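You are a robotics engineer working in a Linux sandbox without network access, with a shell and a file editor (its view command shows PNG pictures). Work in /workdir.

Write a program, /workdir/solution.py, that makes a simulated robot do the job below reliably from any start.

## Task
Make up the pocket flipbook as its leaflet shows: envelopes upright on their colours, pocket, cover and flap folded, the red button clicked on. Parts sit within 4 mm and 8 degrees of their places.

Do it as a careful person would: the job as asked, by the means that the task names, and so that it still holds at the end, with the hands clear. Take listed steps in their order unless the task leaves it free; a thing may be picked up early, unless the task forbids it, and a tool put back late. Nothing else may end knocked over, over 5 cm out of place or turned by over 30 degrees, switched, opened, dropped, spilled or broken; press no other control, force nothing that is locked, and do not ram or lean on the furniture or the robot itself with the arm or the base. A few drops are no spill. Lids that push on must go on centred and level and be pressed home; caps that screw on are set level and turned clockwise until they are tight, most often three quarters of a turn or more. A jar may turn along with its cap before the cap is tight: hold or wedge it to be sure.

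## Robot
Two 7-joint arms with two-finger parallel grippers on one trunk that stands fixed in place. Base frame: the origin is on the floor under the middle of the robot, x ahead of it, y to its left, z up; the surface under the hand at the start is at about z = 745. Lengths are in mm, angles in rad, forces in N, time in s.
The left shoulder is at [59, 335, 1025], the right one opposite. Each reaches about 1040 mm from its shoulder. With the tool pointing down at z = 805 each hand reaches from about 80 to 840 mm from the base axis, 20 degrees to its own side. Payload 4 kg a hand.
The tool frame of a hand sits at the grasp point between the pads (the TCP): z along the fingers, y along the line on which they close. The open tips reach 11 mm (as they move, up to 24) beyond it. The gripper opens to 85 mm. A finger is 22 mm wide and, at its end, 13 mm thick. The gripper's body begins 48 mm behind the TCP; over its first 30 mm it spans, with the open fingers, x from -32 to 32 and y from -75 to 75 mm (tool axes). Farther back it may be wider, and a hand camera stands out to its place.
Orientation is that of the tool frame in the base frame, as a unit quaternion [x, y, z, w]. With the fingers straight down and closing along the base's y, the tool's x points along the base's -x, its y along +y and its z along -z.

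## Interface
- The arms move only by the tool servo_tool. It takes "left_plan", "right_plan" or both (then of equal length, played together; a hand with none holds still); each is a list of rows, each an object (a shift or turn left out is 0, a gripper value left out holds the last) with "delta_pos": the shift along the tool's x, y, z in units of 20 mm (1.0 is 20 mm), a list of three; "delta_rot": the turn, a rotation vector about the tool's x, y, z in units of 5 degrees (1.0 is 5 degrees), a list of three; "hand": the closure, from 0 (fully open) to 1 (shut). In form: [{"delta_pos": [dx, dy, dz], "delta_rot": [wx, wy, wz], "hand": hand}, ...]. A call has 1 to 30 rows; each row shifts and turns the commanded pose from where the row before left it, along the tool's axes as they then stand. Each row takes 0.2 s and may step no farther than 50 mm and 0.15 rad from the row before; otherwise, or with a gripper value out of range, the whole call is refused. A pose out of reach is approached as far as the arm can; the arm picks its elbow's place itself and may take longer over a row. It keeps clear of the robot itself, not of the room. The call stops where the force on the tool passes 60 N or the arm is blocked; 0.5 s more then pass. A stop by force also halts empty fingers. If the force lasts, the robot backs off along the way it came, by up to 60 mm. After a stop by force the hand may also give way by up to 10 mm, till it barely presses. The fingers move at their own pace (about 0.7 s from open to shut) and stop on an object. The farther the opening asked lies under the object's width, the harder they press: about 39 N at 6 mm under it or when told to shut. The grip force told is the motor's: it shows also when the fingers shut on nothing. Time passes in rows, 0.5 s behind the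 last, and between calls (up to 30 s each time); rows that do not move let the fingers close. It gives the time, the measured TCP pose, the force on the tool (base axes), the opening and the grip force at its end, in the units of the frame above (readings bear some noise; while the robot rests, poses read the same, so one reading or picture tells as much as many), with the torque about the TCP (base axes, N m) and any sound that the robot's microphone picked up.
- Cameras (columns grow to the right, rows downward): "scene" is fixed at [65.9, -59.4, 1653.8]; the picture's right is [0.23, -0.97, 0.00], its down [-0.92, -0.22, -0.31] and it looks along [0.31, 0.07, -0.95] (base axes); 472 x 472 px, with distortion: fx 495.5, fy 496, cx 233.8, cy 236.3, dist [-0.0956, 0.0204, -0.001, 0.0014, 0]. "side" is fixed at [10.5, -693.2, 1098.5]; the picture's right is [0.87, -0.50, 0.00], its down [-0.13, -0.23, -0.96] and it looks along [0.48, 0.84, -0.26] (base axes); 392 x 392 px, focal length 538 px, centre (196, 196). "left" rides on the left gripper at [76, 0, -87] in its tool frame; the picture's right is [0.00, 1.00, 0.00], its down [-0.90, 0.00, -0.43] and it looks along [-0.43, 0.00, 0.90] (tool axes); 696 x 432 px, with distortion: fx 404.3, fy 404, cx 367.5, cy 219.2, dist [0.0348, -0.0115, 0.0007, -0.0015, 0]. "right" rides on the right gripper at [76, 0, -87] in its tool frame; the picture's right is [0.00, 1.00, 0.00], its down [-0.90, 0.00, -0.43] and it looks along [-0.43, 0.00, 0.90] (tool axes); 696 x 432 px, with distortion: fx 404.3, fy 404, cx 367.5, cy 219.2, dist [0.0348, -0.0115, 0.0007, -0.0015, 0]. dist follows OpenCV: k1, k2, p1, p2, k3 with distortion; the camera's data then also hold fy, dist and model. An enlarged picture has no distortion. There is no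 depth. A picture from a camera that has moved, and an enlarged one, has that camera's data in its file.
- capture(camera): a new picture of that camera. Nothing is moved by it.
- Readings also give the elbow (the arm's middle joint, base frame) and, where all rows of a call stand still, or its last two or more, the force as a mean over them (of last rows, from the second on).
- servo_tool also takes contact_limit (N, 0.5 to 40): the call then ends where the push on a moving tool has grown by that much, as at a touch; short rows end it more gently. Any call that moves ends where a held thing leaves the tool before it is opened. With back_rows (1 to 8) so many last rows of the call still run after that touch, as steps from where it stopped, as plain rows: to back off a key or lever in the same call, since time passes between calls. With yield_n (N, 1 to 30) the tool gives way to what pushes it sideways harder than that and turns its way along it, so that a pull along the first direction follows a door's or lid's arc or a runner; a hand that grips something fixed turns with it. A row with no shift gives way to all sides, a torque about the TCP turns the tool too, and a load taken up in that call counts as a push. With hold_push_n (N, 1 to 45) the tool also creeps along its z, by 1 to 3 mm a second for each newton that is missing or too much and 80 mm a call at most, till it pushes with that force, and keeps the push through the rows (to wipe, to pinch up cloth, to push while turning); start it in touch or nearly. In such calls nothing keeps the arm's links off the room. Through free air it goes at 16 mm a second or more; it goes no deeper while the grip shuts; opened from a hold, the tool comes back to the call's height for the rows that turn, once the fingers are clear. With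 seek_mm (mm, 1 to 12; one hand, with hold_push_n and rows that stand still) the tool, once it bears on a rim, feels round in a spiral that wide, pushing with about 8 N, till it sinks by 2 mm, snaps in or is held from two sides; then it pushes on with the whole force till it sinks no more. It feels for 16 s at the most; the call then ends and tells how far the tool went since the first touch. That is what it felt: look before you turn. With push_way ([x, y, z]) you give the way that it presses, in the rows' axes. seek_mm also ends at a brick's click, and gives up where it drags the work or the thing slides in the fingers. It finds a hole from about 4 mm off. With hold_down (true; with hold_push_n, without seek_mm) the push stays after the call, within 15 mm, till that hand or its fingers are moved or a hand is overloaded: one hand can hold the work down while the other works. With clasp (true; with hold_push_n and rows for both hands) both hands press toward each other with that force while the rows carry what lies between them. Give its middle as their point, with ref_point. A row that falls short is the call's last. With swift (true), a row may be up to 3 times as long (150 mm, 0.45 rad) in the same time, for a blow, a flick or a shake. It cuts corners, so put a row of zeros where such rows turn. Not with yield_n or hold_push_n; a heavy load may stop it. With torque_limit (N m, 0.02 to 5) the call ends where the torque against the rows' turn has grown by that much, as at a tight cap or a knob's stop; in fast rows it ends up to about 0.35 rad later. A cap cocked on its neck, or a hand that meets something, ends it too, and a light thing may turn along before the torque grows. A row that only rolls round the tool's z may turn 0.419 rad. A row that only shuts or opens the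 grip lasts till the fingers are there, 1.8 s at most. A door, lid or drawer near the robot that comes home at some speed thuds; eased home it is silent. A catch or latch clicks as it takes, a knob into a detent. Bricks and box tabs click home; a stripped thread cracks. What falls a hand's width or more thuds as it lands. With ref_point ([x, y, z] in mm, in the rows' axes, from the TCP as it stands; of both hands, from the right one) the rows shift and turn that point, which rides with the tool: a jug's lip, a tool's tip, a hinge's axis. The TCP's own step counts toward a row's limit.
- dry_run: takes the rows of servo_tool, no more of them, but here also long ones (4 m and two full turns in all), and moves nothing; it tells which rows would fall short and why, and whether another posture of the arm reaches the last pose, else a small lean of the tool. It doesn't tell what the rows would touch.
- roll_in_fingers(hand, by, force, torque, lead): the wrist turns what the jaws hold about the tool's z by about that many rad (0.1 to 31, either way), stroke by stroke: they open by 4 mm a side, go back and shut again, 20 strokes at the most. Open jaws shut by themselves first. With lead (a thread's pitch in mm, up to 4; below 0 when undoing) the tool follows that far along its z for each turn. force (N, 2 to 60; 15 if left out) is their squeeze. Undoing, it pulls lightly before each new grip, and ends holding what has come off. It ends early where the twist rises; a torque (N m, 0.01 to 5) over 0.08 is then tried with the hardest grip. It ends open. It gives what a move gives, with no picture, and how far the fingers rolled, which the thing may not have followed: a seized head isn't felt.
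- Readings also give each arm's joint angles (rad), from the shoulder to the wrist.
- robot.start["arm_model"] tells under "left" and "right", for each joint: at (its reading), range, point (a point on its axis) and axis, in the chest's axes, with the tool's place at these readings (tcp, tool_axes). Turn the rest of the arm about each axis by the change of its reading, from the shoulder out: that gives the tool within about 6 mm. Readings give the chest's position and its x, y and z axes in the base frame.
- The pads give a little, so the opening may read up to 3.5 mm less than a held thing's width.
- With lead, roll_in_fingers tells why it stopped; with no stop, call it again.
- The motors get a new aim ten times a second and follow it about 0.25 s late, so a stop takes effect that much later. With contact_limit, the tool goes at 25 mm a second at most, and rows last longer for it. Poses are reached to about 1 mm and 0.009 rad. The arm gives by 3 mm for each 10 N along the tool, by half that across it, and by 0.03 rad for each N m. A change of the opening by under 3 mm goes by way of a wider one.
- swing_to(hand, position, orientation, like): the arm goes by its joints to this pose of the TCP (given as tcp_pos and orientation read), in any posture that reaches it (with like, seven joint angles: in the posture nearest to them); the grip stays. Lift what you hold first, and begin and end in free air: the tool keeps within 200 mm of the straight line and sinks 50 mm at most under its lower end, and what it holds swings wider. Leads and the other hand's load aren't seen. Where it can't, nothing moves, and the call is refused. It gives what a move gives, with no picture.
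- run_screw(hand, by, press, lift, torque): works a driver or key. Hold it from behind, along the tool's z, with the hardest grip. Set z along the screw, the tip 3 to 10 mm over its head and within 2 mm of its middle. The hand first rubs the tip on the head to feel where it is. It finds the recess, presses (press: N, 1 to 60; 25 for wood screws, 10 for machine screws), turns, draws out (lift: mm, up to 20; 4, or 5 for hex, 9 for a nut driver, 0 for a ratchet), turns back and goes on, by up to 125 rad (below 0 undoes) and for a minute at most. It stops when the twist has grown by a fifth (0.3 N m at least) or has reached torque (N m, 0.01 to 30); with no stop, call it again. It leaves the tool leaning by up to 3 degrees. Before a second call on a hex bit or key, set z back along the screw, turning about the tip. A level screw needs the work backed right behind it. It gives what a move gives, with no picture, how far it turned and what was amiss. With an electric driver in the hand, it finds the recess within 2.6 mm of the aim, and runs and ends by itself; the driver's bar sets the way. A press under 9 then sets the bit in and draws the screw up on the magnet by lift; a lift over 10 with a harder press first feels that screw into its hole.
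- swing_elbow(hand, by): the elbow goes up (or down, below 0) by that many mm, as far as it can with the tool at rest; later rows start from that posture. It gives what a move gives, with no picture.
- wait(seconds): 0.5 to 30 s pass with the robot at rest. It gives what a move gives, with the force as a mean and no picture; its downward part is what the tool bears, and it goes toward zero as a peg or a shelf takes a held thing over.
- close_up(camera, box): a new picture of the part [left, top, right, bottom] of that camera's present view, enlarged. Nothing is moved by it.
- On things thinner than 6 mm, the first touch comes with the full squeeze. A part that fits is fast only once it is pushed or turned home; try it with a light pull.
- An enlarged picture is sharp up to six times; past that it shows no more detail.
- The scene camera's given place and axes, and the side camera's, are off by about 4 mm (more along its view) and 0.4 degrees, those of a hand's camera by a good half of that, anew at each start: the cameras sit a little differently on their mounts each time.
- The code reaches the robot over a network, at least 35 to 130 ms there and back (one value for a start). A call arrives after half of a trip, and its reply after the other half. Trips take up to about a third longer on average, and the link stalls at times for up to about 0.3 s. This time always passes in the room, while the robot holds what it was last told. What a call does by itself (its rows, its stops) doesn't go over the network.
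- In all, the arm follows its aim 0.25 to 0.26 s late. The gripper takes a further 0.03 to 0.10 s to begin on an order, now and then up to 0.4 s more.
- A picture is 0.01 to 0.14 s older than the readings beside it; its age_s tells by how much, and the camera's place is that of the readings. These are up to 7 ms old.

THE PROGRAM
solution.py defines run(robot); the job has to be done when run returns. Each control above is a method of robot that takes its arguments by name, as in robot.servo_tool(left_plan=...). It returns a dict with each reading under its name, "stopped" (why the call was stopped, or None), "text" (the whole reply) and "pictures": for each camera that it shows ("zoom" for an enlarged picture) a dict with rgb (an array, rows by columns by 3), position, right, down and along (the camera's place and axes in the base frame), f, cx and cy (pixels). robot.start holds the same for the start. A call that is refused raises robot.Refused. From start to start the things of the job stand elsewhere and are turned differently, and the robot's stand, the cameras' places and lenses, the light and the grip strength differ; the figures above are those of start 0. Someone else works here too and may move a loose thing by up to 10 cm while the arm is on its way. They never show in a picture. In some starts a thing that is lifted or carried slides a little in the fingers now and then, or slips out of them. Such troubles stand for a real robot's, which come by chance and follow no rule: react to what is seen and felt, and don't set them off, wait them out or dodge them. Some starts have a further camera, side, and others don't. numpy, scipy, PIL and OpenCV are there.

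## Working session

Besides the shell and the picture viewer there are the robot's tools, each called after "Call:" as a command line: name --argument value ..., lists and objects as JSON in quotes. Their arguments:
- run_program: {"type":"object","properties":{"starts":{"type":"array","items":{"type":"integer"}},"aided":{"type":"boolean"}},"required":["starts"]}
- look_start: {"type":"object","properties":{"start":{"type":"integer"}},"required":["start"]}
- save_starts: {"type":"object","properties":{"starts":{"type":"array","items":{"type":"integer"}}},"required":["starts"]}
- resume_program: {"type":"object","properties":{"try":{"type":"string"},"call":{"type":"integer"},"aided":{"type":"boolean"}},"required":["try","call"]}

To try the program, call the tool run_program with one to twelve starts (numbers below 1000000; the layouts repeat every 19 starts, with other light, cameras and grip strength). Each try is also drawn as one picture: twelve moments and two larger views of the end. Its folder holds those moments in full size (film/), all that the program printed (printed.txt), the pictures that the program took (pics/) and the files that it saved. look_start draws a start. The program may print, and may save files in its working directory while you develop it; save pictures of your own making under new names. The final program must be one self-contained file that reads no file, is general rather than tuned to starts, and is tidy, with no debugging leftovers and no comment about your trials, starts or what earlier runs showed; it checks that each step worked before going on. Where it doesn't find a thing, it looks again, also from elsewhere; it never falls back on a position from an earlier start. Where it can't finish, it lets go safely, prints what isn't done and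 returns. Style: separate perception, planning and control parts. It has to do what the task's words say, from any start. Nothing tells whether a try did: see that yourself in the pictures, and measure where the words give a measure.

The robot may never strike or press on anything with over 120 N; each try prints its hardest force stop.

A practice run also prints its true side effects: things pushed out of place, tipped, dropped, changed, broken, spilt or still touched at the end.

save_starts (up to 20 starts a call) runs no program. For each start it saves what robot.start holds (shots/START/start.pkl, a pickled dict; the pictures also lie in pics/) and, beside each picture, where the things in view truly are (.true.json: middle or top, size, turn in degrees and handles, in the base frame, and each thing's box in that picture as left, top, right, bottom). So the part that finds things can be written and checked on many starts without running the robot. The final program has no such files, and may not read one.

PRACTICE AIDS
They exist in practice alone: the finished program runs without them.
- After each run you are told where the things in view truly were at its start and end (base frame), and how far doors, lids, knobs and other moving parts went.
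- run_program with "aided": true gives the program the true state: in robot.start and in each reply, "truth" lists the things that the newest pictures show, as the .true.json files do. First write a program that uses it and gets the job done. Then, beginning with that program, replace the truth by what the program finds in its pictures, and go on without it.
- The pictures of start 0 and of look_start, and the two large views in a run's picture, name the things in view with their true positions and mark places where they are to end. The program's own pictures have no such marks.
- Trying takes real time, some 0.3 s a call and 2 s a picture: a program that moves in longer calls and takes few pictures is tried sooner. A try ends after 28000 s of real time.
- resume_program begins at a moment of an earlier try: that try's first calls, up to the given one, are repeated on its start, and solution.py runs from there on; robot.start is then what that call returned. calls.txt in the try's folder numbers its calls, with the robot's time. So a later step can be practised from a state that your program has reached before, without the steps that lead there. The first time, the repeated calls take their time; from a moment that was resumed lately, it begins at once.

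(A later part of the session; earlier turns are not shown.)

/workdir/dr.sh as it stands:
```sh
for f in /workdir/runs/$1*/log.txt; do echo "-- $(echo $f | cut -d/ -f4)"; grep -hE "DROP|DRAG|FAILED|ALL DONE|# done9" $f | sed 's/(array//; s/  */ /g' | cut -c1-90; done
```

Call:
run_program --starts '[189,193,194,195,196,197,198,199]' --aided true

```text
start 189: the program ran to its end; ended at 699 s after 411 calls; force stops 0; side effects: none; picture: runs/097_start189/film.png
truly, at the start (base frame, mm): scored flipbook middle [354.0, -19.0, 755.0], turned -94.0 degrees; hook-backed envelope middle [424.0, 174.0, 759.0], turned -109.0 degrees; hook-backed envelope middle [359.0, -179.0, 759.0], turned -101.0 degrees; hook-backed envelope middle [444.0, -196.0, 759.0], turned -101.0 degrees; hook-backed envelope middle [342.0, 201.0, 759.0], turned -109.0 degrees; closure button middle [248.0, -142.0, 751.0], turned -127.0 degrees; envelope rest middle [402.0, -188.0, 751.0], turned -11.0 degrees; scored flipbook closure flap middle [349.0, -89.0, 752.0], turned to 22.0 degrees (shut 90.0, open 0.0); pocket flipbook leaflet middle [639.0, -14.0, 878.0], turned -90.0 degrees; scored flipbook wing middle [351.0, -67.0, 746.0], turned to -0.0 degrees (shut 90.0, open 0.0); envelope rest middle [383.0, 188.0, 751.0], turned -19.0 degrees; scored flipbook cover middle [359.0, 74.0, 751.0], turned to 6.9 degrees (shut 90.0, open 0.0); snowy roof middle [372.0, 298.0, 775.0], turned -90.0 degrees; tall fir half middle [531.0, 310.0, 797.0], turned -90.0 degrees; window wall middle [469.0, 330.0, 780.0], turned -90.0 degrees; scored flipbook spine middle [357.0, 29.0, 746.0], turned to -0.0 degrees (shut 90.0, open 0.0)
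truly, at the end (base frame, mm): scored flipbook middle [351.0, -18.0, 755.0], turned -94.0 degrees; hook-backed envelope middle [381.0, -19.0, 753.0], turned 86.0 degrees; hook-backed envelope middle [320.0, -14.0, 753.0], turned 86.0 degrees; hook-backed envelope middle [382.0, -22.0, 748.0], turned -94.0 degrees; hook-backed envelope middle [319.0, -17.0, 748.0], turned -94.0 degrees; closure button middle [350.0, -37.0, 764.0], turned -130.0 degrees; short fir half middle [469.0, 414.0, 785.0], turned -90.0 degrees; snowy roof middle [372.0, 298.0, 775.0], turned -90.0 degrees; village base middle [300.0, 530.0, 754.0], turned -90.0 degrees; window wall middle [469.0, 330.0, 780.0], turned -90.0 degrees; gable wall middle [531.0, 394.0, 806.0], turned -90.0 degrees; battery tea light middle [270.0, 305.0, 763.0], turned -90.0 degrees; tall fir half middle [531.0, 310.0, 797.0], turned -90.0 degrees; card holder middle [500.0, 530.0, 752.0], turned -90.0 degrees; envelope rest middle [383.0, 188.0, 751.0], turned -19.0 degrees; envelope rest middle [402.0, -188.0, 751.0], turned -11.0 degrees
truly, parts that move: scored flipbook closure flap turns from 90 (shut) to 0 (open) degrees: 22 at the start, -0.2 to 93.4 on the way, 91.5 at the end; scored flipbook wing turns from 90 (shut) to 0 (open) degrees: -0 at the start, -2 to 106.4 on the way, 87.6 at the end; scored flipbook cover turns from 90 (shut) to 0 (open) degrees: 6.9 at the start, 2.9 to 99.8 on the way, 90.9 at the end; scored flipbook spine turns from 90 (shut) to 0 (open) degrees: -0 at the start, -3.2 to 99.8 on the way, 88.8 at the end; scored flipbook gusset turns from 90 (shut) to 0 (open) degrees: -0 at the start, -0 to 88.3 on the way, 85 at the end; scored flipbook pocket turns from 90 (shut)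 to 0 (open) degrees: 20 at the start, 17.2 to 95.4 on the way, 93.7 at the end
ALL DONE 411 698.8

start 193: the program ran to its end; ended at 897 s after 466 calls; force stops 0; side effects: none; picture: runs/097_start193/film.png
truly, at the start (base frame, mm): scored flipbook middle [452.0, -33.0, 755.0], turned -86.0 degrees; hook-backed envelope middle [480.0, 137.0, 759.0], turned -80.0 degrees; hook-backed envelope middle [407.0, -232.0, 759.0], turned -90.0 degrees; hook-backed envelope middle [493.0, -233.0, 759.0], turned -90.0 degrees; hook-backed envelope middle [395.0, 122.0, 759.0], turned -80.0 degrees; closure button middle [461.0, -135.0, 751.0], turned -157.0 degrees; envelope rest middle [450.0, -233.0, 751.0], turned 0.0 degrees; envelope rest middle [438.0, 130.0, 751.0], turned 10.0 degrees; scored flipbook cover middle [446.0, 60.0, 751.0], turned to 6.9 degrees (shut 90.0, open 0.0); snowy roof middle [472.0, 248.0, 775.0], turned -90.0 degrees; scored flipbook spine middle [449.0, 14.0, 746.0], turned to -0.0 degrees (shut 90.0, open 0.0); scored flipbook closure flap middle [458.0, -103.0, 752.0], turned to 22.0 degrees (shut 90.0, open 0.0); battery tea light middle [370.0, 255.0, 763.0], turned -90.0 degrees; window wall middle [569.0, 280.0, 780.0], turned -90.0 degrees; scored flipbook gusset middle [390.0, -38.0, 746.0], turned to -0.0 degrees (shut 90.0, open 0.0); scored flipbook wing middle [456.0, -82.0, 746.0], turned to -0.0 degrees (shut 90.0, open 0.0)
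truly, at the end (base frame, mm): scored flipbook middle [474.0, -61.0, 755.0], turned -87.0 degrees; hook-backed envelope middle [506.0, -57.0, 753.0], turned 93.0 degrees; hook-backed envelope middle [444.0, -59.0, 753.0], turned 92.0 degrees; hook-backed envelope middle [503.0, -60.0, 748.0], turned -87.0 degrees; hook-backed envelope middle [443.0, -62.0, 748.0], turned -87.0 degrees; closure button middle [475.0, -80.0, 764.0], turned -19.0 degrees; village base middle [400.0, 480.0, 754.0], turned -90.0 degrees; battery tea light middle [370.0, 255.0, 763.0], turned -90.0 degrees; door wall middle [569.0, 448.0, 796.0], turned -90.0 degrees; snowy roof middle [472.0, 248.0, 775.0], turned -90.0 degrees; short fir half middle [569.0, 364.0, 785.0], turned -90.0 degrees; window wall middle [569.0, 532.0, 790.0], turned -90.0 degrees; envelope rest middle [450.0, -233.0, 751.0], turned 0.0 degrees; window wall middle [569.0, 280.0, 780.0], turned -90.0 degrees; window wall middle [631.0, 428.0, 790.0], turned -90.0 degrees; gable wall middle [631.0, 344.0, 806.0], turned -90.0 degrees
truly, parts that move: scored flipbook cover turns from 90 (shut) to 0 (open) degrees: 6.9 at the start, 2.8 to 99.9 on the way, 86.8 at the end; scored flipbook spine turns from 90 (shut) to 0 (open) degrees: -0 at the start, -3.2 to 99.8 on the way, 92.9 at the end; scored flipbook closure flap turns from 90 (shut) to 0 (open) degrees: 22 at the start, -0.1 to 96 on the way, 93.8 at the end; scored flipbook gusset turns from 90 (shut) to 0 (open) degrees: -0 at the start, -6.4 to 86 on the way, 80.8 at the end; scored flipbook wing turns from 90 (shut) to 0 (open) degrees: -0 at the start, -5.2 to 102.8 on the way, 85.3 at the end; scored flipbook pocket turns from 90 (shut) to 0 (open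) degrees: 20 at the start, 4.9 to 102 on the way, 97.9 at the end
ALL DONE 466 897.0

start 194: the program ran to its end; ended at 786 s after 435 calls; force stops 0; side effects: none; picture: runs/097_start194/film.png
truly, at the start (base frame, mm): scored flipbook middle [521.0, -45.0, 755.0], turned -111.0 degrees; hook-backed envelope middle [748.0, 43.0, 759.0], turned -132.0 degrees; hook-backed envelope middle [397.0, -134.0, 759.0], turned -134.0 degrees; hook-backed envelope middle [459.0, -194.0, 759.0], turned -134.0 degrees; hook-backed envelope middle [684.0, 101.0, 759.0], turned -132.0 degrees; closure button middle [407.0, -9.0, 751.0], turned 132.0 degrees; scored flipbook cover middle [554.0, 42.0, 751.0], turned to 6.9 degrees (shut 90.0, open 0.0); scored flipbook closure flap middle [496.0, -111.0, 752.0], turned to 22.0 degrees (shut 90.0, open 0.0); envelope rest middle [428.0, -164.0, 751.0], turned -44.0 degrees; scored flipbook wing middle [504.0, -91.0, 746.0], turned to -0.0 degrees (shut 90.0, open 0.0); battery tea light middle [689.0, 237.0, 763.0], turned -135.0 degrees; scored flipbook spine middle [538.0, -1.0, 746.0], turned to -0.0 degrees (shut 90.0, open 0.0); pocket flipbook leaflet middle [744.0, -286.0, 878.0], turned -134.0 degrees; scored flipbook gusset middle [462.0, -23.0, 746.0], turned to -0.0 degrees (shut 90.0, open 0.0); scored flipbook pocket middle [443.0, -28.0, 751.0], turned to 20.0 degrees (shut 90.0, open 0.0); snowy roof middle [757.0, 160.0, 775.0], turned -135.0 degrees
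truly, at the end (base frame, mm): scored flipbook middle [522.0, -45.0, 755.0], turned -111.0 degrees; hook-backed envelope middle [552.0, -55.0, 753.0], turned 69.0 degrees; hook-backed envelope middle [495.0, -32.0, 753.0], turned 70.0 degrees; hook-backed envelope middle [551.0, -56.0, 748.0], turned -111.0 degrees; hook-backed envelope middle [493.0, -34.0, 748.0], turned -111.0 degrees; closure button middle [515.0, -62.0, 764.0], turned 96.0 degrees; envelope rest middle [428.0, -164.0, 751.0], turned -44.0 degrees
truly, parts that move: scored flipbook cover turns from 90 (shut) to 0 (open) degrees: 6.9 at the start, 2.9 to 95.2 on the way, 85.3 at the end; scored flipbook closure flap turns from 90 (shut) to 0 (open) degrees: 22 at the start, -0.1 to 93.5 on the way, 91.4 at the end; scored flipbook wing turns from 90 (shut) to 0 (open) degrees: -0 at the start, -3 to 101.4 on the way, 87.6 at the end; scored flipbook spine turns from 90 (shut) to 0 (open) degrees: -0 at the start, -3.3 to 99.9 on the way, 94.4 at the end; scored flipbook gusset turns from 90 (shut) to 0 (open) degrees: -0 at the start, -0 to 91.6 on the way, 90.2 at the end; scored flipbook pocket turns from 90 (shut) to 0 (open) degrees: 20 at the start, 14.8 to 92.1 on the way, 88.5 at the end
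ALL DONE 435 785.6

start 195: the program ran to its end; ended at 840 s after 441 calls; force stops 0; side effects: none; picture: runs/097_start195/film.png
truly, at the start (base frame, mm): scored flipbook middle [381.0, -38.0, 755.0], turned -96.0 degrees; hook-backed envelope middle [412.0, 212.0, 759.0], turned -87.0 degrees; hook-backed envelope middle [297.0, -158.0, 759.0], turned -106.0 degrees; hook-backed envelope middle [379.0, -182.0, 759.0], turned -106.0 degrees; hook-backed envelope middle [326.0, 207.0, 759.0], turned -87.0 degrees; closure button middle [276.0, 118.0, 751.0], turned 149.0 degrees; scored flipbook closure flap middle [374.0, -108.0, 752.0], turned to 22.0 degrees (shut 90.0, open 0.0); pocket flipbook leaflet middle [608.0, 22.0, 878.0], turned -77.0 degrees; tall fir half middle [531.0, 310.0, 797.0], turned -90.0 degrees; envelope rest middle [338.0, -170.0, 751.0], turned -16.0 degrees; scored flipbook wing middle [376.0, -86.0, 746.0], turned to -0.0 degrees (shut 90.0, open 0.0); window wall middle [469.0, 330.0, 780.0], turned -90.0 degrees; gable wall middle [531.0, 394.0, 806.0], turned -90.0 degrees; snowy roof middle [372.0, 298.0, 775.0], turned -90.0 degrees; envelope rest middle [369.0, 210.0, 751.0], turned 3.0 degrees; scored flipbook spine middle [386.0, 9.0, 746.0], turned to -0.0 degrees (shut 90.0, open 0.0)
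truly, at the end (base frame, mm): scored flipbook middle [352.0, -18.0, 755.0], turned -92.0 degrees; hook-backed envelope middle [383.0, -18.0, 753.0], turned 88.0 degrees; hook-backed envelope middle [320.0, -17.0, 753.0], turned 89.0 degrees; hook-backed envelope middle [383.0, -18.0, 748.0], turned -92.0 degrees; hook-backed envelope middle [322.0, -16.0, 748.0], turned -92.0 degrees; closure button middle [351.0, -37.0, 764.0], turned 118.0 degrees; door wall middle [469.0, 498.0, 796.0], turned -90.0 degrees; short fir half middle [469.0, 414.0, 785.0], turned -90.0 degrees; snowy roof middle [372.0, 298.0, 775.0], turned -90.0 degrees; village base middle [300.0, 530.0, 754.0], turned -90.0 degrees; window wall middle [469.0, 330.0, 780.0], turned -90.0 degrees; battery tea light middle [270.0, 305.0, 763.0], turned -90.0 degrees; gable wall middle [531.0, 394.0, 806.0], turned -90.0 degrees; window wall middle [469.0, 582.0, 790.0], turned -90.0 degrees; window wall middle [531.0, 478.0, 790.0], turned -90.0 degrees; tall fir half middle [531.0, 310.0, 797.0], turned -90.0 degrees
truly, parts that move: scored flipbook closure flap turns from 90 (shut) to 0 (open) degrees: 22 at the start, -0.2 to 94.3 on the way, 92.1 at the end; scored flipbook wing turns from 90 (shut) to 0 (open) degrees: -0 at the start, -2.8 to 105.8 on the way, 86.9 at the end; scored flipbook spine turns from 90 (shut) to 0 (open) degrees: -0 at the start, -3.2 to 99.9 on the way, 88.4 at the end; scored flipbook cover turns from 90 (shut) to 0 (open) degrees: 6.9 at the start, 3 to 95.2 on the way, 91.3 at the end; scored flipbook gusset turns from 90 (shut) to 0 (open) degrees: -0 at the start, -0 to 84.4 on the way, 79.3 at the end; scored flipbook pocket turns from 90 (shut) to 0 (open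) degrees: 20 at the start, 20 to 100.8 on the way, 99.3 at the end
ALL DONE 441 839.5

start 196: the program ran to its end; ended at 765 s after 427 calls; force stops 0; side effects: none; picture: runs/097_start196/film.png
truly, at the start (base frame, mm): scored flipbook middle [456.0, 78.0, 755.0], turned -67.0 degrees; hook-backed envelope middle [435.0, 290.0, 759.0], turned -93.0 degrees; hook-backed envelope middle [393.0, -70.0, 759.0], turned -85.0 degrees; hook-backed envelope middle [478.0, -63.0, 759.0], turned -85.0 degrees; hook-backed envelope middle [349.0, 294.0, 759.0], turned -93.0 degrees; closure button middle [369.0, -135.0, 751.0], turned 19.0 degrees; gable wall middle [581.0, 494.0, 806.0], turned -90.0 degrees; window wall middle [519.0, 430.0, 780.0], turned -90.0 degrees; tall fir half middle [581.0, 410.0, 797.0], turned -90.0 degrees; short fir half middle [519.0, 514.0, 785.0], turned -90.0 degrees; snowy roof middle [422.0, 398.0, 775.0], turned -90.0 degrees; envelope rest middle [435.0, -66.0, 751.0], turned 5.0 degrees; scored flipbook pocket middle [388.0, 37.0, 751.0], turned to 20.0 degrees (shut 90.0, open 0.0); window wall middle [581.0, 578.0, 790.0], turned -90.0 degrees; scored flipbook gusset middle [399.0, 54.0, 746.0], turned to -0.0 degrees (shut 90.0, open 0.0); door wall middle [519.0, 598.0, 796.0], turned -90.0 degrees
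truly, at the end (base frame, mm): scored flipbook middle [453.0, 80.0, 755.0], turned -70.0 degrees; hook-backed envelope middle [483.0, 92.0, 753.0], turned 110.0 degrees; hook-backed envelope middle [425.0, 72.0, 753.0], turned 110.0 degrees; hook-backed envelope middle [482.0, 91.0, 748.0], turned -70.0 degrees; hook-backed envelope middle [423.0, 70.0, 748.0], turned -71.0 degrees; closure button middle [459.0, 62.0, 764.0], turned 23.0 degrees; snowy roof middle [422.0, 398.0, 775.0], turned -90.0 degrees; battery tea light middle [320.0, 405.0, 763.0], turned -90.0 degrees; window wall middle [519.0, 430.0, 780.0], turned -90.0 degrees; envelope rest middle [392.0, 292.0, 751.0], turned -3.0 degrees; short fir half middle [519.0, 514.0, 785.0], turned -90.0 degrees; village base middle [350.0, 630.0, 754.0], turned -90.0 degrees; gable wall middle [581.0, 494.0, 806.0], turned -90.0 degrees; door wall middle [519.0, 598.0, 796.0], turned -90.0 degrees; tall fir half middle [581.0, 410.0, 797.0], turned -90.0 degrees; window wall middle [581.0, 578.0, 790.0], turned -90.0 degrees
truly, parts that move: scored flipbook pocket turns from 90 (shut) to 0 (open) degrees: 20 at the start, 13.9 to 101.4 on the way, 94 at the end; scored flipbook gusset turns from 90 (shut) to 0 (open) degrees: -0 at the start, -3.1 to 91 on the way, 84.8 at the end; scored flipbook closure flap turns from 90 (shut) to 0 (open) degrees: 22 at the start, 0 to 91.5 on the way, 88.6 at the end; scored flipbook wing turns from 90 (shut) to 0 (open) degrees: -0 at the start, -2 to 107.2 on the way, 90.4 at the end; scored flipbook spine turns from 90 (shut) to 0 (open) degrees: -0 at the start, -3.2 to 99.9 on the way, 85.2 at the end; scored flipbook cover turns from 90 (shut) to 0 (open) degrees: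 6.9 at the start, 2.9 to 98.2 on the way, 94.4 at the end
ALL DONE 427 765.0

start 197: the program ran to its end; ended at 759 s after 431 calls; force stops 0; side effects: none; picture: runs/097_start197/film.png
truly, at the start (base frame, mm): scored flipbook middle [372.0, 70.0, 755.0], turned -110.0 degrees; hook-backed envelope middle [348.0, 257.0, 759.0], turned -77.0 degrees; hook-backed envelope middle [298.0, -104.0, 759.0], turned -111.0 degrees; hook-backed envelope middle [378.0, -136.0, 759.0], turned -111.0 degrees; hook-backed envelope middle [265.0, 237.0, 759.0], turned -77.0 degrees; closure button middle [504.0, -165.0, 751.0], turned -15.0 degrees; gable wall middle [531.0, 444.0, 806.0], turned -90.0 degrees; window wall middle [469.0, 380.0, 780.0], turned -90.0 degrees; tall fir half middle [531.0, 360.0, 797.0], turned -90.0 degrees; short fir half middle [469.0, 464.0, 785.0], turned -90.0 degrees; pocket flipbook leaflet middle [661.0, 51.0, 878.0], turned -89.0 degrees; window wall middle [531.0, 528.0, 790.0], turned -90.0 degrees; snowy roof middle [372.0, 348.0, 775.0], turned -90.0 degrees; door wall middle [469.0, 548.0, 796.0], turned -90.0 degrees; envelope rest middle [338.0, -120.0, 751.0], turned -21.0 degrees; gable wall middle [531.0, 612.0, 796.0], turned -90.0 degrees
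truly, at the end (base frame, mm): scored flipbook middle [366.0, 70.0, 755.0], turned -111.0 degrees; hook-backed envelope middle [396.0, 62.0, 753.0], turned 69.0 degrees; hook-backed envelope middle [337.0, 82.0, 753.0], turned 69.0 degrees; hook-backed envelope middle [394.0, 57.0, 748.0], turned -111.0 degrees; hook-backed envelope middle [339.0, 81.0, 748.0], turned -112.0 degrees; closure button middle [359.0, 52.0, 764.0], turned 10.0 degrees; snowy roof middle [372.0, 348.0, 775.0], turned -90.0 degrees; short fir half middle [469.0, 464.0, 785.0], turned -90.0 degrees; window wall middle [469.0, 380.0, 780.0], turned -90.0 degrees; battery tea light middle [270.0, 355.0, 763.0], turned -90.0 degrees; door wall middle [469.0, 548.0, 796.0], turned -90.0 degrees; gable wall middle [531.0, 444.0, 806.0], turned -90.0 degrees; village base middle [300.0, 580.0, 754.0], turned -90.0 degrees; tall fir half middle [531.0, 360.0, 797.0], turned -90.0 degrees; window wall middle [531.0, 528.0, 790.0], turned -90.0 degrees; envelope rest middle [307.0, 247.0, 751.0], turned 13.0 degrees
truly, parts that move: scored flipbook spine turns from 90 (shut) to 0 (open) degrees: -0 at the start, -3.2 to 104.9 on the way, 92.3 at the end; scored flipbook cover turns from 90 (shut) to 0 (open) degrees: 6.9 at the start, -3.3 to 91.8 on the way, 87.4 at the end; scored flipbook gusset turns from 90 (shut) to 0 (open) degrees: -0 at the start, -0 to 90.8 on the way, 84.6 at the end; scored flipbook wing turns from 90 (shut) to 0 (open) degrees: -0 at the start, -1.6 to 104.4 on the way, 90 at the end; scored flipbook pocket turns from 90 (shut) to 0 (open) degrees: 20 at the start, 15.9 to 96 on the way, 94.2 at the end; scored flipbook closure flap turns from 90 (shut) to 0 (open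) degrees: 22 at the start, -0.2 to 90.8 on the way, 89 at the end
ALL DONE 431 759.2

start 198: the program ran to its end; ended at 1035 s after 508 calls; force stops 0; side effects: none; picture: runs/097_start198/film.png
truly, at the start (base frame, mm): scored flipbook middle [342.0, -61.0, 755.0], turned -105.0 degrees; hook-backed envelope middle [364.0, 118.0, 759.0], turned -103.0 degrees; hook-backed envelope middle [304.0, -246.0, 759.0], turned -89.0 degrees; hook-backed envelope middle [390.0, -245.0, 759.0], turned -89.0 degrees; hook-backed envelope middle [280.0, 137.0, 759.0], turned -103.0 degrees; closure button middle [303.0, -178.0, 751.0], turned -86.0 degrees; pocket flipbook leaflet middle [636.0, -38.0, 878.0], turned -86.0 degrees; scored flipbook cover middle [366.0, 29.0, 751.0], turned to 6.9 degrees (shut 90.0, open 0.0); envelope rest middle [347.0, -246.0, 751.0], turned 1.0 degrees; tall fir half middle [531.0, 260.0, 797.0], turned -90.0 degrees; scored flipbook spine middle [354.0, -15.0, 746.0], turned to -0.0 degrees (shut 90.0, open 0.0); envelope rest middle [322.0, 128.0, 751.0], turned -13.0 degrees; snowy roof middle [372.0, 248.0, 775.0], turned -90.0 degrees; window wall middle [469.0, 280.0, 780.0], turned -90.0 degrees; scored flipbook closure flap middle [325.0, -129.0, 752.0], turned to 22.0 degrees (shut 90.0, open 0.0); scored flipbook gusset middle [282.0, -45.0, 746.0], turned to -0.0 degrees (shut 90.0, open 0.0)
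truly, at the end (base frame, mm): scored flipbook middle [379.0, -57.0, 755.0], turned -96.0 degrees; hook-backed envelope middle [409.0, -59.0, 753.0], turned 83.0 degrees; hook-backed envelope middle [349.0, -52.0, 753.0], turned 83.0 degrees; hook-backed envelope middle [410.0, -60.0, 748.0], turned -97.0 degrees; hook-backed envelope middle [347.0, -53.0, 748.0], turned -96.0 degrees; closure button middle [377.0, -76.0, 764.0], turned -25.0 degrees; door wall middle [469.0, 448.0, 796.0], turned -90.0 degrees; village base middle [300.0, 480.0, 754.0], turned -90.0 degrees; short fir half middle [469.0, 364.0, 785.0], turned -90.0 degrees; window wall middle [469.0, 532.0, 790.0], turned -90.0 degrees; window wall middle [531.0, 428.0, 790.0], turned -90.0 degrees; gable wall middle [531.0, 344.0, 806.0], turned -90.0 degrees; snowy roof middle [372.0, 248.0, 775.0], turned -90.0 degrees; window wall middle [469.0, 280.0, 780.0], turned -90.0 degrees; gable wall middle [531.0, 512.0, 796.0], turned -90.0 degrees; card holder middle [500.0, 480.0, 752.0], turned -90.0 degrees
truly, parts that move: scored flipbook cover turns from 90 (shut) to 0 (open) degrees: 6.9 at the start, 2.8 to 96.1 on the way, 91.9 at the end; scored flipbook spine turns from 90 (shut) to 0 (open) degrees: -0 at the start, -3.2 to 99.9 on the way, 87.8 at the end; scored flipbook closure flap turns from 90 (shut) to 0 (open) degrees: 22 at the start, -0.3 to 92 on the way, 90.2 at the end; scored flipbook gusset turns from 90 (shut) to 0 (open) degrees: -0 at the start, -0 to 94.3 on the way, 92.1 at the end; scored flipbook wing turns from 90 (shut) to 0 (open) degrees: -0 at the start, -5.3 to 106.4 on the way, 88.9 at the end; scored flipbook pocket turns from 90 (shut) to 0 (open) degrees: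 20 at the start, 11.5 to 93.8 on the way, 86.6 at the end
ALL DONE 508 1034.6

start 199: the program ran to its end; ended at 786 s after 415 calls; force stops 0; side effects: none; picture: runs/097_start199/film.png
truly, at the start (base frame, mm): scored flipbook middle [387.0, 105.0, 755.0], turned -99.0 degrees; hook-backed envelope middle [419.0, 290.0, 759.0], turned -99.0 degrees; hook-backed envelope middle [325.0, -104.0, 759.0], turned -74.0 degrees; hook-backed envelope middle [408.0, -80.0, 759.0], turned -74.0 degrees; hook-backed envelope middle [334.0, 304.0, 759.0], turned -99.0 degrees; closure button middle [489.0, 64.0, 751.0], turned -100.0 degrees; window wall middle [519.0, 430.0, 780.0], turned -90.0 degrees; tall fir half middle [581.0, 410.0, 797.0], turned -90.0 degrees; snowy roof middle [422.0, 398.0, 775.0], turned -90.0 degrees; pocket flipbook leaflet middle [666.0, 77.0, 878.0], turned -85.0 degrees; gable wall middle [581.0, 494.0, 806.0], turned -90.0 degrees; short fir half middle [519.0, 514.0, 785.0], turned -90.0 degrees; envelope rest middle [366.0, -92.0, 751.0], turned 16.0 degrees; envelope rest middle [376.0, 297.0, 751.0], turned -9.0 degrees; scored flipbook closure flap middle [376.0, 35.0, 752.0], turned to 22.0 degrees (shut 90.0, open 0.0); scored flipbook wing middle [379.0, 57.0, 746.0], turned to -0.0 degrees (shut 90.0, open 0.0)
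truly, at the end (base frame, mm): scored flipbook middle [384.0, 93.0, 755.0], turned -99.0 degrees; hook-backed envelope middle [415.0, 90.0, 753.0], turned 81.0 degrees; hook-backed envelope middle [355.0, 102.0, 753.0], turned 81.0 degrees; hook-backed envelope middle [413.0, 90.0, 748.0], turned -99.0 degrees; hook-backed envelope middle [354.0, 98.0, 748.0], turned -99.0 degrees; closure button middle [381.0, 74.0, 764.0], turned -124.0 degrees; snowy roof middle [422.0, 398.0, 775.0], turned -90.0 degrees; battery tea light middle [320.0, 405.0, 763.0], turned -90.0 degrees; window wall middle [519.0, 430.0, 780.0], turned -90.0 degrees; envelope rest middle [376.0, 297.0, 751.0], turned -9.0 degrees; short fir half middle [519.0, 514.0, 785.0], turned -90.0 degrees; village base middle [350.0, 630.0, 754.0], turned -90.0 degrees; gable wall middle [581.0, 494.0, 806.0], turned -90.0 degrees; door wall middle [519.0, 598.0, 796.0], turned -90.0 degrees; tall fir half middle [581.0, 410.0, 797.0], turned -90.0 degrees; window wall middle [581.0, 578.0, 790.0], turned -90.0 degrees
truly, parts that move: scored flipbook closure flap turns from 90 (shut) to 0 (open) degrees: 22 at the start, -0.2 to 91.9 on the way, 90.1 at the end; scored flipbook wing turns from 90 (shut) to 0 (open) degrees: -0 at the start, -2.5 to 102.9 on the way, 88.9 at the end; scored flipbook cover turns from 90 (shut) to 0 (open) degrees: 6.9 at the start, 2.8 to 98.9 on the way, 92.6 at the end; scored flipbook spine turns from 90 (shut) to 0 (open) degrees: -0 at the start, -3.3 to 99.9 on the way, 87.1 at the end; scored flipbook gusset turns from 90 (shut) to 0 (open) degrees: -0 at the start, -0 to 93.1 on the way, 88.1 at the end; scored flipbook pocket turns from 90 (shut) to 0 (open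) degrees: 20 at the start, 12.1 to 93.5 on the way, 90.7 at the end
ALL DONE 415 785.8
```

```bash
cd /workdir && sh dr.sh 097
```

```text
-- 097_start189
 DROP red [([-128.5, 18.3, 6. ]), 2)]
 DROP cream [([-156.5, -27. , 3. ]), 3)]
 DROP blue [([112.2, 61.4, 9. ]), 17)]
 194 TAKE FAILED blue 1 [-4.2 34.8 5.5] [ 0.5 0. -0.9]
 DRAG [-3.2 35.4 0.6] False
 DROP green [([48.9, -9.1, 17. ]), 7)]
 # done9 g85 p95 s89 c91 w88 f93 [ 1.4 -0. 0. ] -1.1 0 (r42.1 v30.0 n1.0 t-1) (r41.4 v-31.
ALL DONE 411 698.8
-- 097_start193
 DROP red [([-119. , 11.8, 11. ]), 8)]
 DROP cream [([-133.9, -44.3, 14. ]), 15)]
 DROP blue [([87. , 0.4, 15. ]), 20)]
 DROP green [([ 42.7, -42.4, 8. ]), 4)]
 254 TAKE FAILED green 1 [-88.4 -31.7 22. ] [ 0.6 0.4 -0.6]
 DRAG [-87.9 -32.5 0.6] False
 # done9 g81 p99 s93 c87 w85 f96 [ 2.6 -0.4 0. ] -1.0 0 (r40.2 v32.2 n1.0 t-0) (r40.0 v-29
ALL DONE 466 897.0
-- 097_start194
 DROP red [([-116.9, 122.1, 1. ]), 0)]
 DROP cream [([-133.1, 74.1, 4. ]), 8)]
 DROP blue [([ 90.1, -16.8, 14. ]), 21)]
 170 TAKE FAILED blue 1 [ 80.1 -13.6 17.8] [-1. 0.6 0.2]
 DRAG [ 89.4 -15.8 13.7] False
 182 TAKE FAILED blue 2 [ 79.4 -13.1 18. ] [0.8 0.7 0.1]
 DRAG [ 91.7 -17.4 13. ] False
 196 TAKE FAILED blue 3 [ 81.4 -14.3 17.1] [-0.5 0. -0.9]
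 DRAG [ 91.7 -17.6 13. ] False
 208 TAKE FAILED blue 4 [ 91.7 -17.1 12.7] [ 0.2 0.5 -0.7]
 DRAG [ 89.9 -17.8 6.7] False
 DROP green [([ 20. , -46.3, 5. ]), 0)]
 # done9 g90 p90 s95 c86 w88 f93 [ 2.8 -1. 0. ] -0.5 0 (r40.9 v31.6 n1.0 t-0) (r40.8 v-29.
ALL DONE 435 785.6
-- 097_start195
 DROP red [([-117.5, -18.6, 6. ]), 3)]
 DROP cream [([-125.1, -53.8, 4. ]), 1)]
 DROP blue [([89.9, -1.4, 14. ]), 22)]
 161 TAKE FAILED blue 1 [90.3 -2.3 13.9] [-0.4 -0.6 0.3]
 DRAG [91.4 -3.8 12.8] False
 173 TAKE FAILED blue 2 [91. -3.1 12.7] [0.4 0.3 0.1]
 DRAG [91.4 -3. 6.4] False
 DROP green [([ 79. , -25.9, 12. ]), 17)]
 # done9 g79 p100 s88 c92 w87 f94 [ 1. -0.3 0. ] -0.3 0 (r42.1 v32.0 n1.0 t-0) (r44.3 v-31
ALL DONE 441 839.5
-- 097_start196
 DROP red [([-148.6, 30.3, 11. ]), 5)]
 DROP cream [([-163.5, -14. , 3. ]), 3)]
 DROP blue [([ 97.9, -33.7, 15. ]), 2)]
 DROP green [([ 28.3, -67.1, 9. ]), 10)]
 # done9 g85 p95 s85 c95 w90 f91 [3.1 1.3 0. ] 0.1 0 (r41.8 v32.6 n1.0 t-0) (r40.7 v-28.7 
ALL DONE 427 765.0
-- 097_start197
 DROP red [([-119.2, -63.5, 11. ]), 6)]
 DROP cream [([-83.4, -95.3, 1. ]), 0)]
 128 TAKE FAILED cream 1 [-93.4 -96.8 2.9] [-1. 0.7 0.3]
 DRAG [-83.6 -92.9 0. ] [ 15.3 -12.9 0. ]
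 DROP blue [([118.4, 40.1, 1. ]), 0)]
 DROP green [([124.4, -10.5, 1. ]), 0)]
 # done9 g85 p95 s92 c89 w91 f90 [0.2 0.7 0. ] -0.7 0 (r39.5 v30.9 n1.0 t-0) (r42.3 v-32.3
ALL DONE 431 759.2
-- 097_start198
 DROP red [([-142.1, -35.6, 14. ]), 8)]
 104 TAKE FAILED red 1 [-140.9 -32.4 11.3] [0.4 1. 0.3]
 DRAG [-137.1 -36.7 11.3] False
 DROP cream [([-129. , -91.8, 9. ]), 14)]
 DROP blue [([88.2, 6.8, 14. ]), 24)]
 209 TAKE FAILED blue 2 [89.4 7.7 13.4] [-0.9 -0.5 0. ]
 DRAG [91.2 10.5 12.8] [34.7 4.2 0. ]
 DROP green [([140.9, -45.7, 1. ]), 0)]
 # done9 g92 p88 s88 c93 w89 f92 [ 2. -0.2 0. ] 0.0 0 (r42.2 v30.0 n1.0 t-0) (r41.5 v-30.4
ALL DONE 508 1034.6
-- 097_start199
 DROP red [([-92.2, -18.8, 6. ]), 4)]
 DROP cream [([-107.3, -53.1, 4. ]), 1)]
 DROP blue [([74.1, 12. , 12. ]), 15)]
 163 TAKE FAILED blue 1 [74.1 12.2 11.7] [-1.6 -0.1 -0.1]
 DRAG [74.2 12.1 5.6] False
 DROP green [([131.7, -27.6, 1. ]), 0)]
 # done9 g88 p92 s87 c93 w89 f92 [ 2.7 -0.1 0. ] 0.2 0 (r41.4 v32.1 n2.0 t-0) (r39.1 v-30.
ALL DONE 415 785.8
```

```bash
cd /workdir; sed -n '/DROP blue/,/DROP green/p' runs/097_start194/log.txt | grep -v "book \|travel\|level<\|>>" | cut -c1-130 | head -42; echo; sed -n '/DROP green/,/== 6/p' runs/096_start187/log.txt | grep -v "travel\|level<\|>>" | cut -c1-130; grep "# done" runs/096_start187/log.txt
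```

```text
   DROP blue [(array([ 90.1, -16.8,  14. ]), 21)]
 161 see blue True (474.8,-123.7,-127.0,h14,t22) err [0.3 1.7] 0.0 z12 t21
 164 see blue True (474.8,-125.6,-127.0,h14,t20) err [-1.2  0.6] 0.0 z12 t21
   snowflake [0. 0. 0.]
 169 close_on_envelope<take r grip  [ 79.4 -13.6  15.7] F [0. 0. 0.] w40.0/0
 170 take<put_envelope r grip  [ 80.1 -13.6  17.8] F [-0. -1.  0.] w53.2/0
 170 TAKE FAILED blue 1 [ 80.1 -13.6  17.8] [-1.   0.6  0.2]
 174 see blue True (474.8,-121.4,-128.0,h14,t22) err [1.6 1.2] 1.0 z10 t18
 176 see blue True (474.7,-121.3,-128.0,h14,t22) err [1.7 1.4] 1.0 z10 t18
 DRAG [ 89.4 -15.8  13.7] False
   snowflake [-0.2  0.5  0. ]
 181 close_on_envelope<take r grip  [ 78.6 -13.1  16. ] F [-0.  1. -1.] w39.9/0
 182 take<put_envelope r grip  [ 79.4 -13.1  18. ] F [-1.  0.  0.] w53.1/0
 182 TAKE FAILED blue 2 [ 79.4 -13.1  18. ] [0.8 0.7 0.1]
 186 see blue True (470.4,-120.7,-129.0,h13,t19) err [-1.2  0.9] 1.0 z10 t18
 188 see blue True (470.8,-120.7,-127.0,h13,t19) err [-0.9  0.7] -1.0 z10 t18
 DRAG [ 91.7 -17.4  13. ] False
   snowflake [ 0.7 -0.3  0. ]
 195 close_on_envelope<take r grip  [ 80.8 -14.4  15. ] F [-0.  1. -0.] w40.2/0
 196 take<put_envelope r grip  [ 81.4 -14.3  17.1] F [ 0. -0. -1.] w53.1/0
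 196 TAKE FAILED blue 3 [ 81.4 -14.3  17.1] [-0.5  0.  -0.9]
 199 see blue True (470.4,-119.4,-128.0,h13,t19) err [-0.9  1.1] 0.0 z10 t18
 DRAG [ 91.7 -17.6  13. ] False
   snowflake [ 0.7 -0.3  0. ]
 207 close_on_envelope<take r grip  [ 91.  -17.1  10.8] F [-1.  0.  1.] w40.1/0
 208 take<put_envelope r grip  [ 91.7 -17.1  12.7] F [-1. -0. -1.] w52.9/0
 208 TAKE FAILED blue 4 [ 91.7 -17.1  12.7] [ 0.2  0.5 -0.7]
 211 see blue True (470.1,-114.7,-129.0,h7,t11) err [0.8 1. ] -1.0 z10 t17
 213 see blue True (469.9,-115.3,-129.0,h7,t11) err [0.3 0.9] -1.0 z10 t17
 DRAG [ 89.9 -17.8   6.7] False
   snowflake [-1.1  0.1  0. ]
 221 close_on_envelope<take r grip  [ 89.8 -17.7   5.7] F [0. 0. 1.] w44.2/20
 225 lay_envelope<lay_drop r follow False [ 0.1 30.8 13.3] F [-1. -0. -0.] w44.2/22
   snowflake [-2.3 -0.9  0. ]
 231 lay_envelope<lay_drop r touch True [ 2.5 31.7  1.4] F [-0.  1.  1.] w44.2/20
 232 release<lay_envelope r grip  [ 2.5 31.7  2.6] F [ 0. -0. -1.] w50.6/0
   snowflake [ 0.2 -0.5  0. ]
 offset 0.5
 235 press_envelope<put_envelope r grip  [ 1.6 31.3 46.2] F [ 0. -0.  1.] w0.0/29
 237 press_envelope<put_envelope r touch True [-0.2 31.4  3.8] F [-0.  0.  0.] w0.0/34
 238 press_envelope<put_envelope r press  [-0.3 31.5  3.4] F [ 2. -3. 10.] w0.0/34
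== 5 the green envelope @call 239 t=440

   DROP green [(array([100.9, -54.6,  10. ]), 19)]
 223 book True (422.1,-41.8,-97.6,h0) 3.4 err [-0.8 -0.2] 0.6 z8 t0
 223 see green True (354.4,-134.1,-103.0,h10,t17) err [-0.1  0.5] -4.0 z8 t19
 226 book True (422.1,-41.8,-97.5,h0) 4.9 err [-0.8 -0.2] 0.5 z8 t0
 226 see green True (355.0,-138.5,-107.0,h12,t24) err [-4.3 -2. ] 0.0 z8 t19
 229 book True (422.6,-41.8,-97.6,h0) 4.7 err [-0.7 -0.7] 0.6 z8 t0
 229 see green True (353.1,-133.8,-106.0,h10,t24) err [-0.3  1.6] -1.0 z8 t19
   snowflake [ 0.1 -1.   0. ]
 236 close_on_envelope<take r grip  [100.7 -54.9   7.8] F [-0. -1.  3.] w62.1/13
 239 book True (422.8,-41.0,-97.5,h0) 4.5 err [ 0.1 -0.8] 0.5 z8 t0
 240 lay_envelope<lay_drop r follow False [-93.  -30.9  14.4] F [-0.  0.  0.] w62.1/12
   snowflake [ 0.3 -2.   0. ]
 244 lay_envelope<lay_drop r touch True [-93.2 -29.    4.5] F [1. 1. 1.] w54.5/0
 245 release<lay_envelope r grip  [-93.  -28.5   8. ] F [-0. -0. -0.] w69.0/0
 247 book True (423.0,-40.1,-97.4,h0) 0.1 err [-0.1 -0.1] 0.4 z8 t0
   snowflake [2.5 3.9 0. ]
 offset 4.6
 252 book True (422.6,-38.8,-97.4,h0) 0.2 err [1.1 0.6] 0.4 z8 t0
 252 see green True (407.9,54.8,-98.0,h1) err [0.7 0.2] 0.0 z2 t0
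   snowflake [0. 0. 0.]
   level [0.02, 0.02, 0.04] [-0.2  0. ] [-91.4 -26.    1.3]
 258 close_on_envelope<take l grip  [-90.3 -25.6   1.5] F [0. 0. 4.] w61.7/10
 262 book True (422.8,-38.2,-97.4,h0) 2.6 err [0.8 0.3] 0.4 z8 t0
 263 lay_envelope<lay_drop l follow False [-92.9 -30.6  11.4] F [1. 1. 2.] w61.7/10
   snowflake [-0.4 -4.6  0. ]
 267 lay_envelope<lay_drop l touch True [-92.8 -26.1   1.5] F [-1.  0. -0.] w61.7/10
 268 release<lay_envelope l grip  [-92.8 -26.1   3.4] F [-1. -1.  0.] w68.5/0
 270 book True (423.1,-38.1,-97.4,h0) 0.5 err [0.9 0. ] 0.4 z8 t0
   snowflake [0.1 3.  0. ]
 offset 3.0
 271 press_envelope<put_envelope l grip  [-92.3 -25.6  42.8] F [-1. -0.  0.] w0.0/16
 273 press_envelope<put_envelope l touch True [-93.5 -31.1   3.9] F [0. 1. 0.] w0.0/12
 274 press_envelope<put_envelope l press  [-93.4 -31.    3.4] F [-2. -2. 10.] w0.0/11
== 6 the pocket @call 275 t=500
   # done6 g79 p102 s0 c4 w0 f20 [0.4 0.5 0. ] 0.1 0 (r41.2 v32.0 n2.1 t0) (r40.9 v-27.5 n2.1 t0)
   # done7 g76 p104 s86 c94 w0 f-0 [ 4.4  1.  -1. ] 0.1 0 (r40.7 v31.9 n2.0 t-0) (r40.9 v-27.5 n2.0 t-0)
   # done8 g76 p104 s87 c94 w90 f91 [ 2.3 -0.2  0. ] 0.1 0 (r41.6 v32.0 n1.0 t-0) (r41.7 v-26.4 n2.0 t-0)
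   # done9 g76 p104 s86 c94 w90 f91 [3.2 0.9 0. ] 0.1 0 (r41.6 v32.0 n1.0 t-0) (r41.9 v-27.4 n2.0 t-0)
   # done10  [ 3.5 -1.1  0. ] 0.1 0
```

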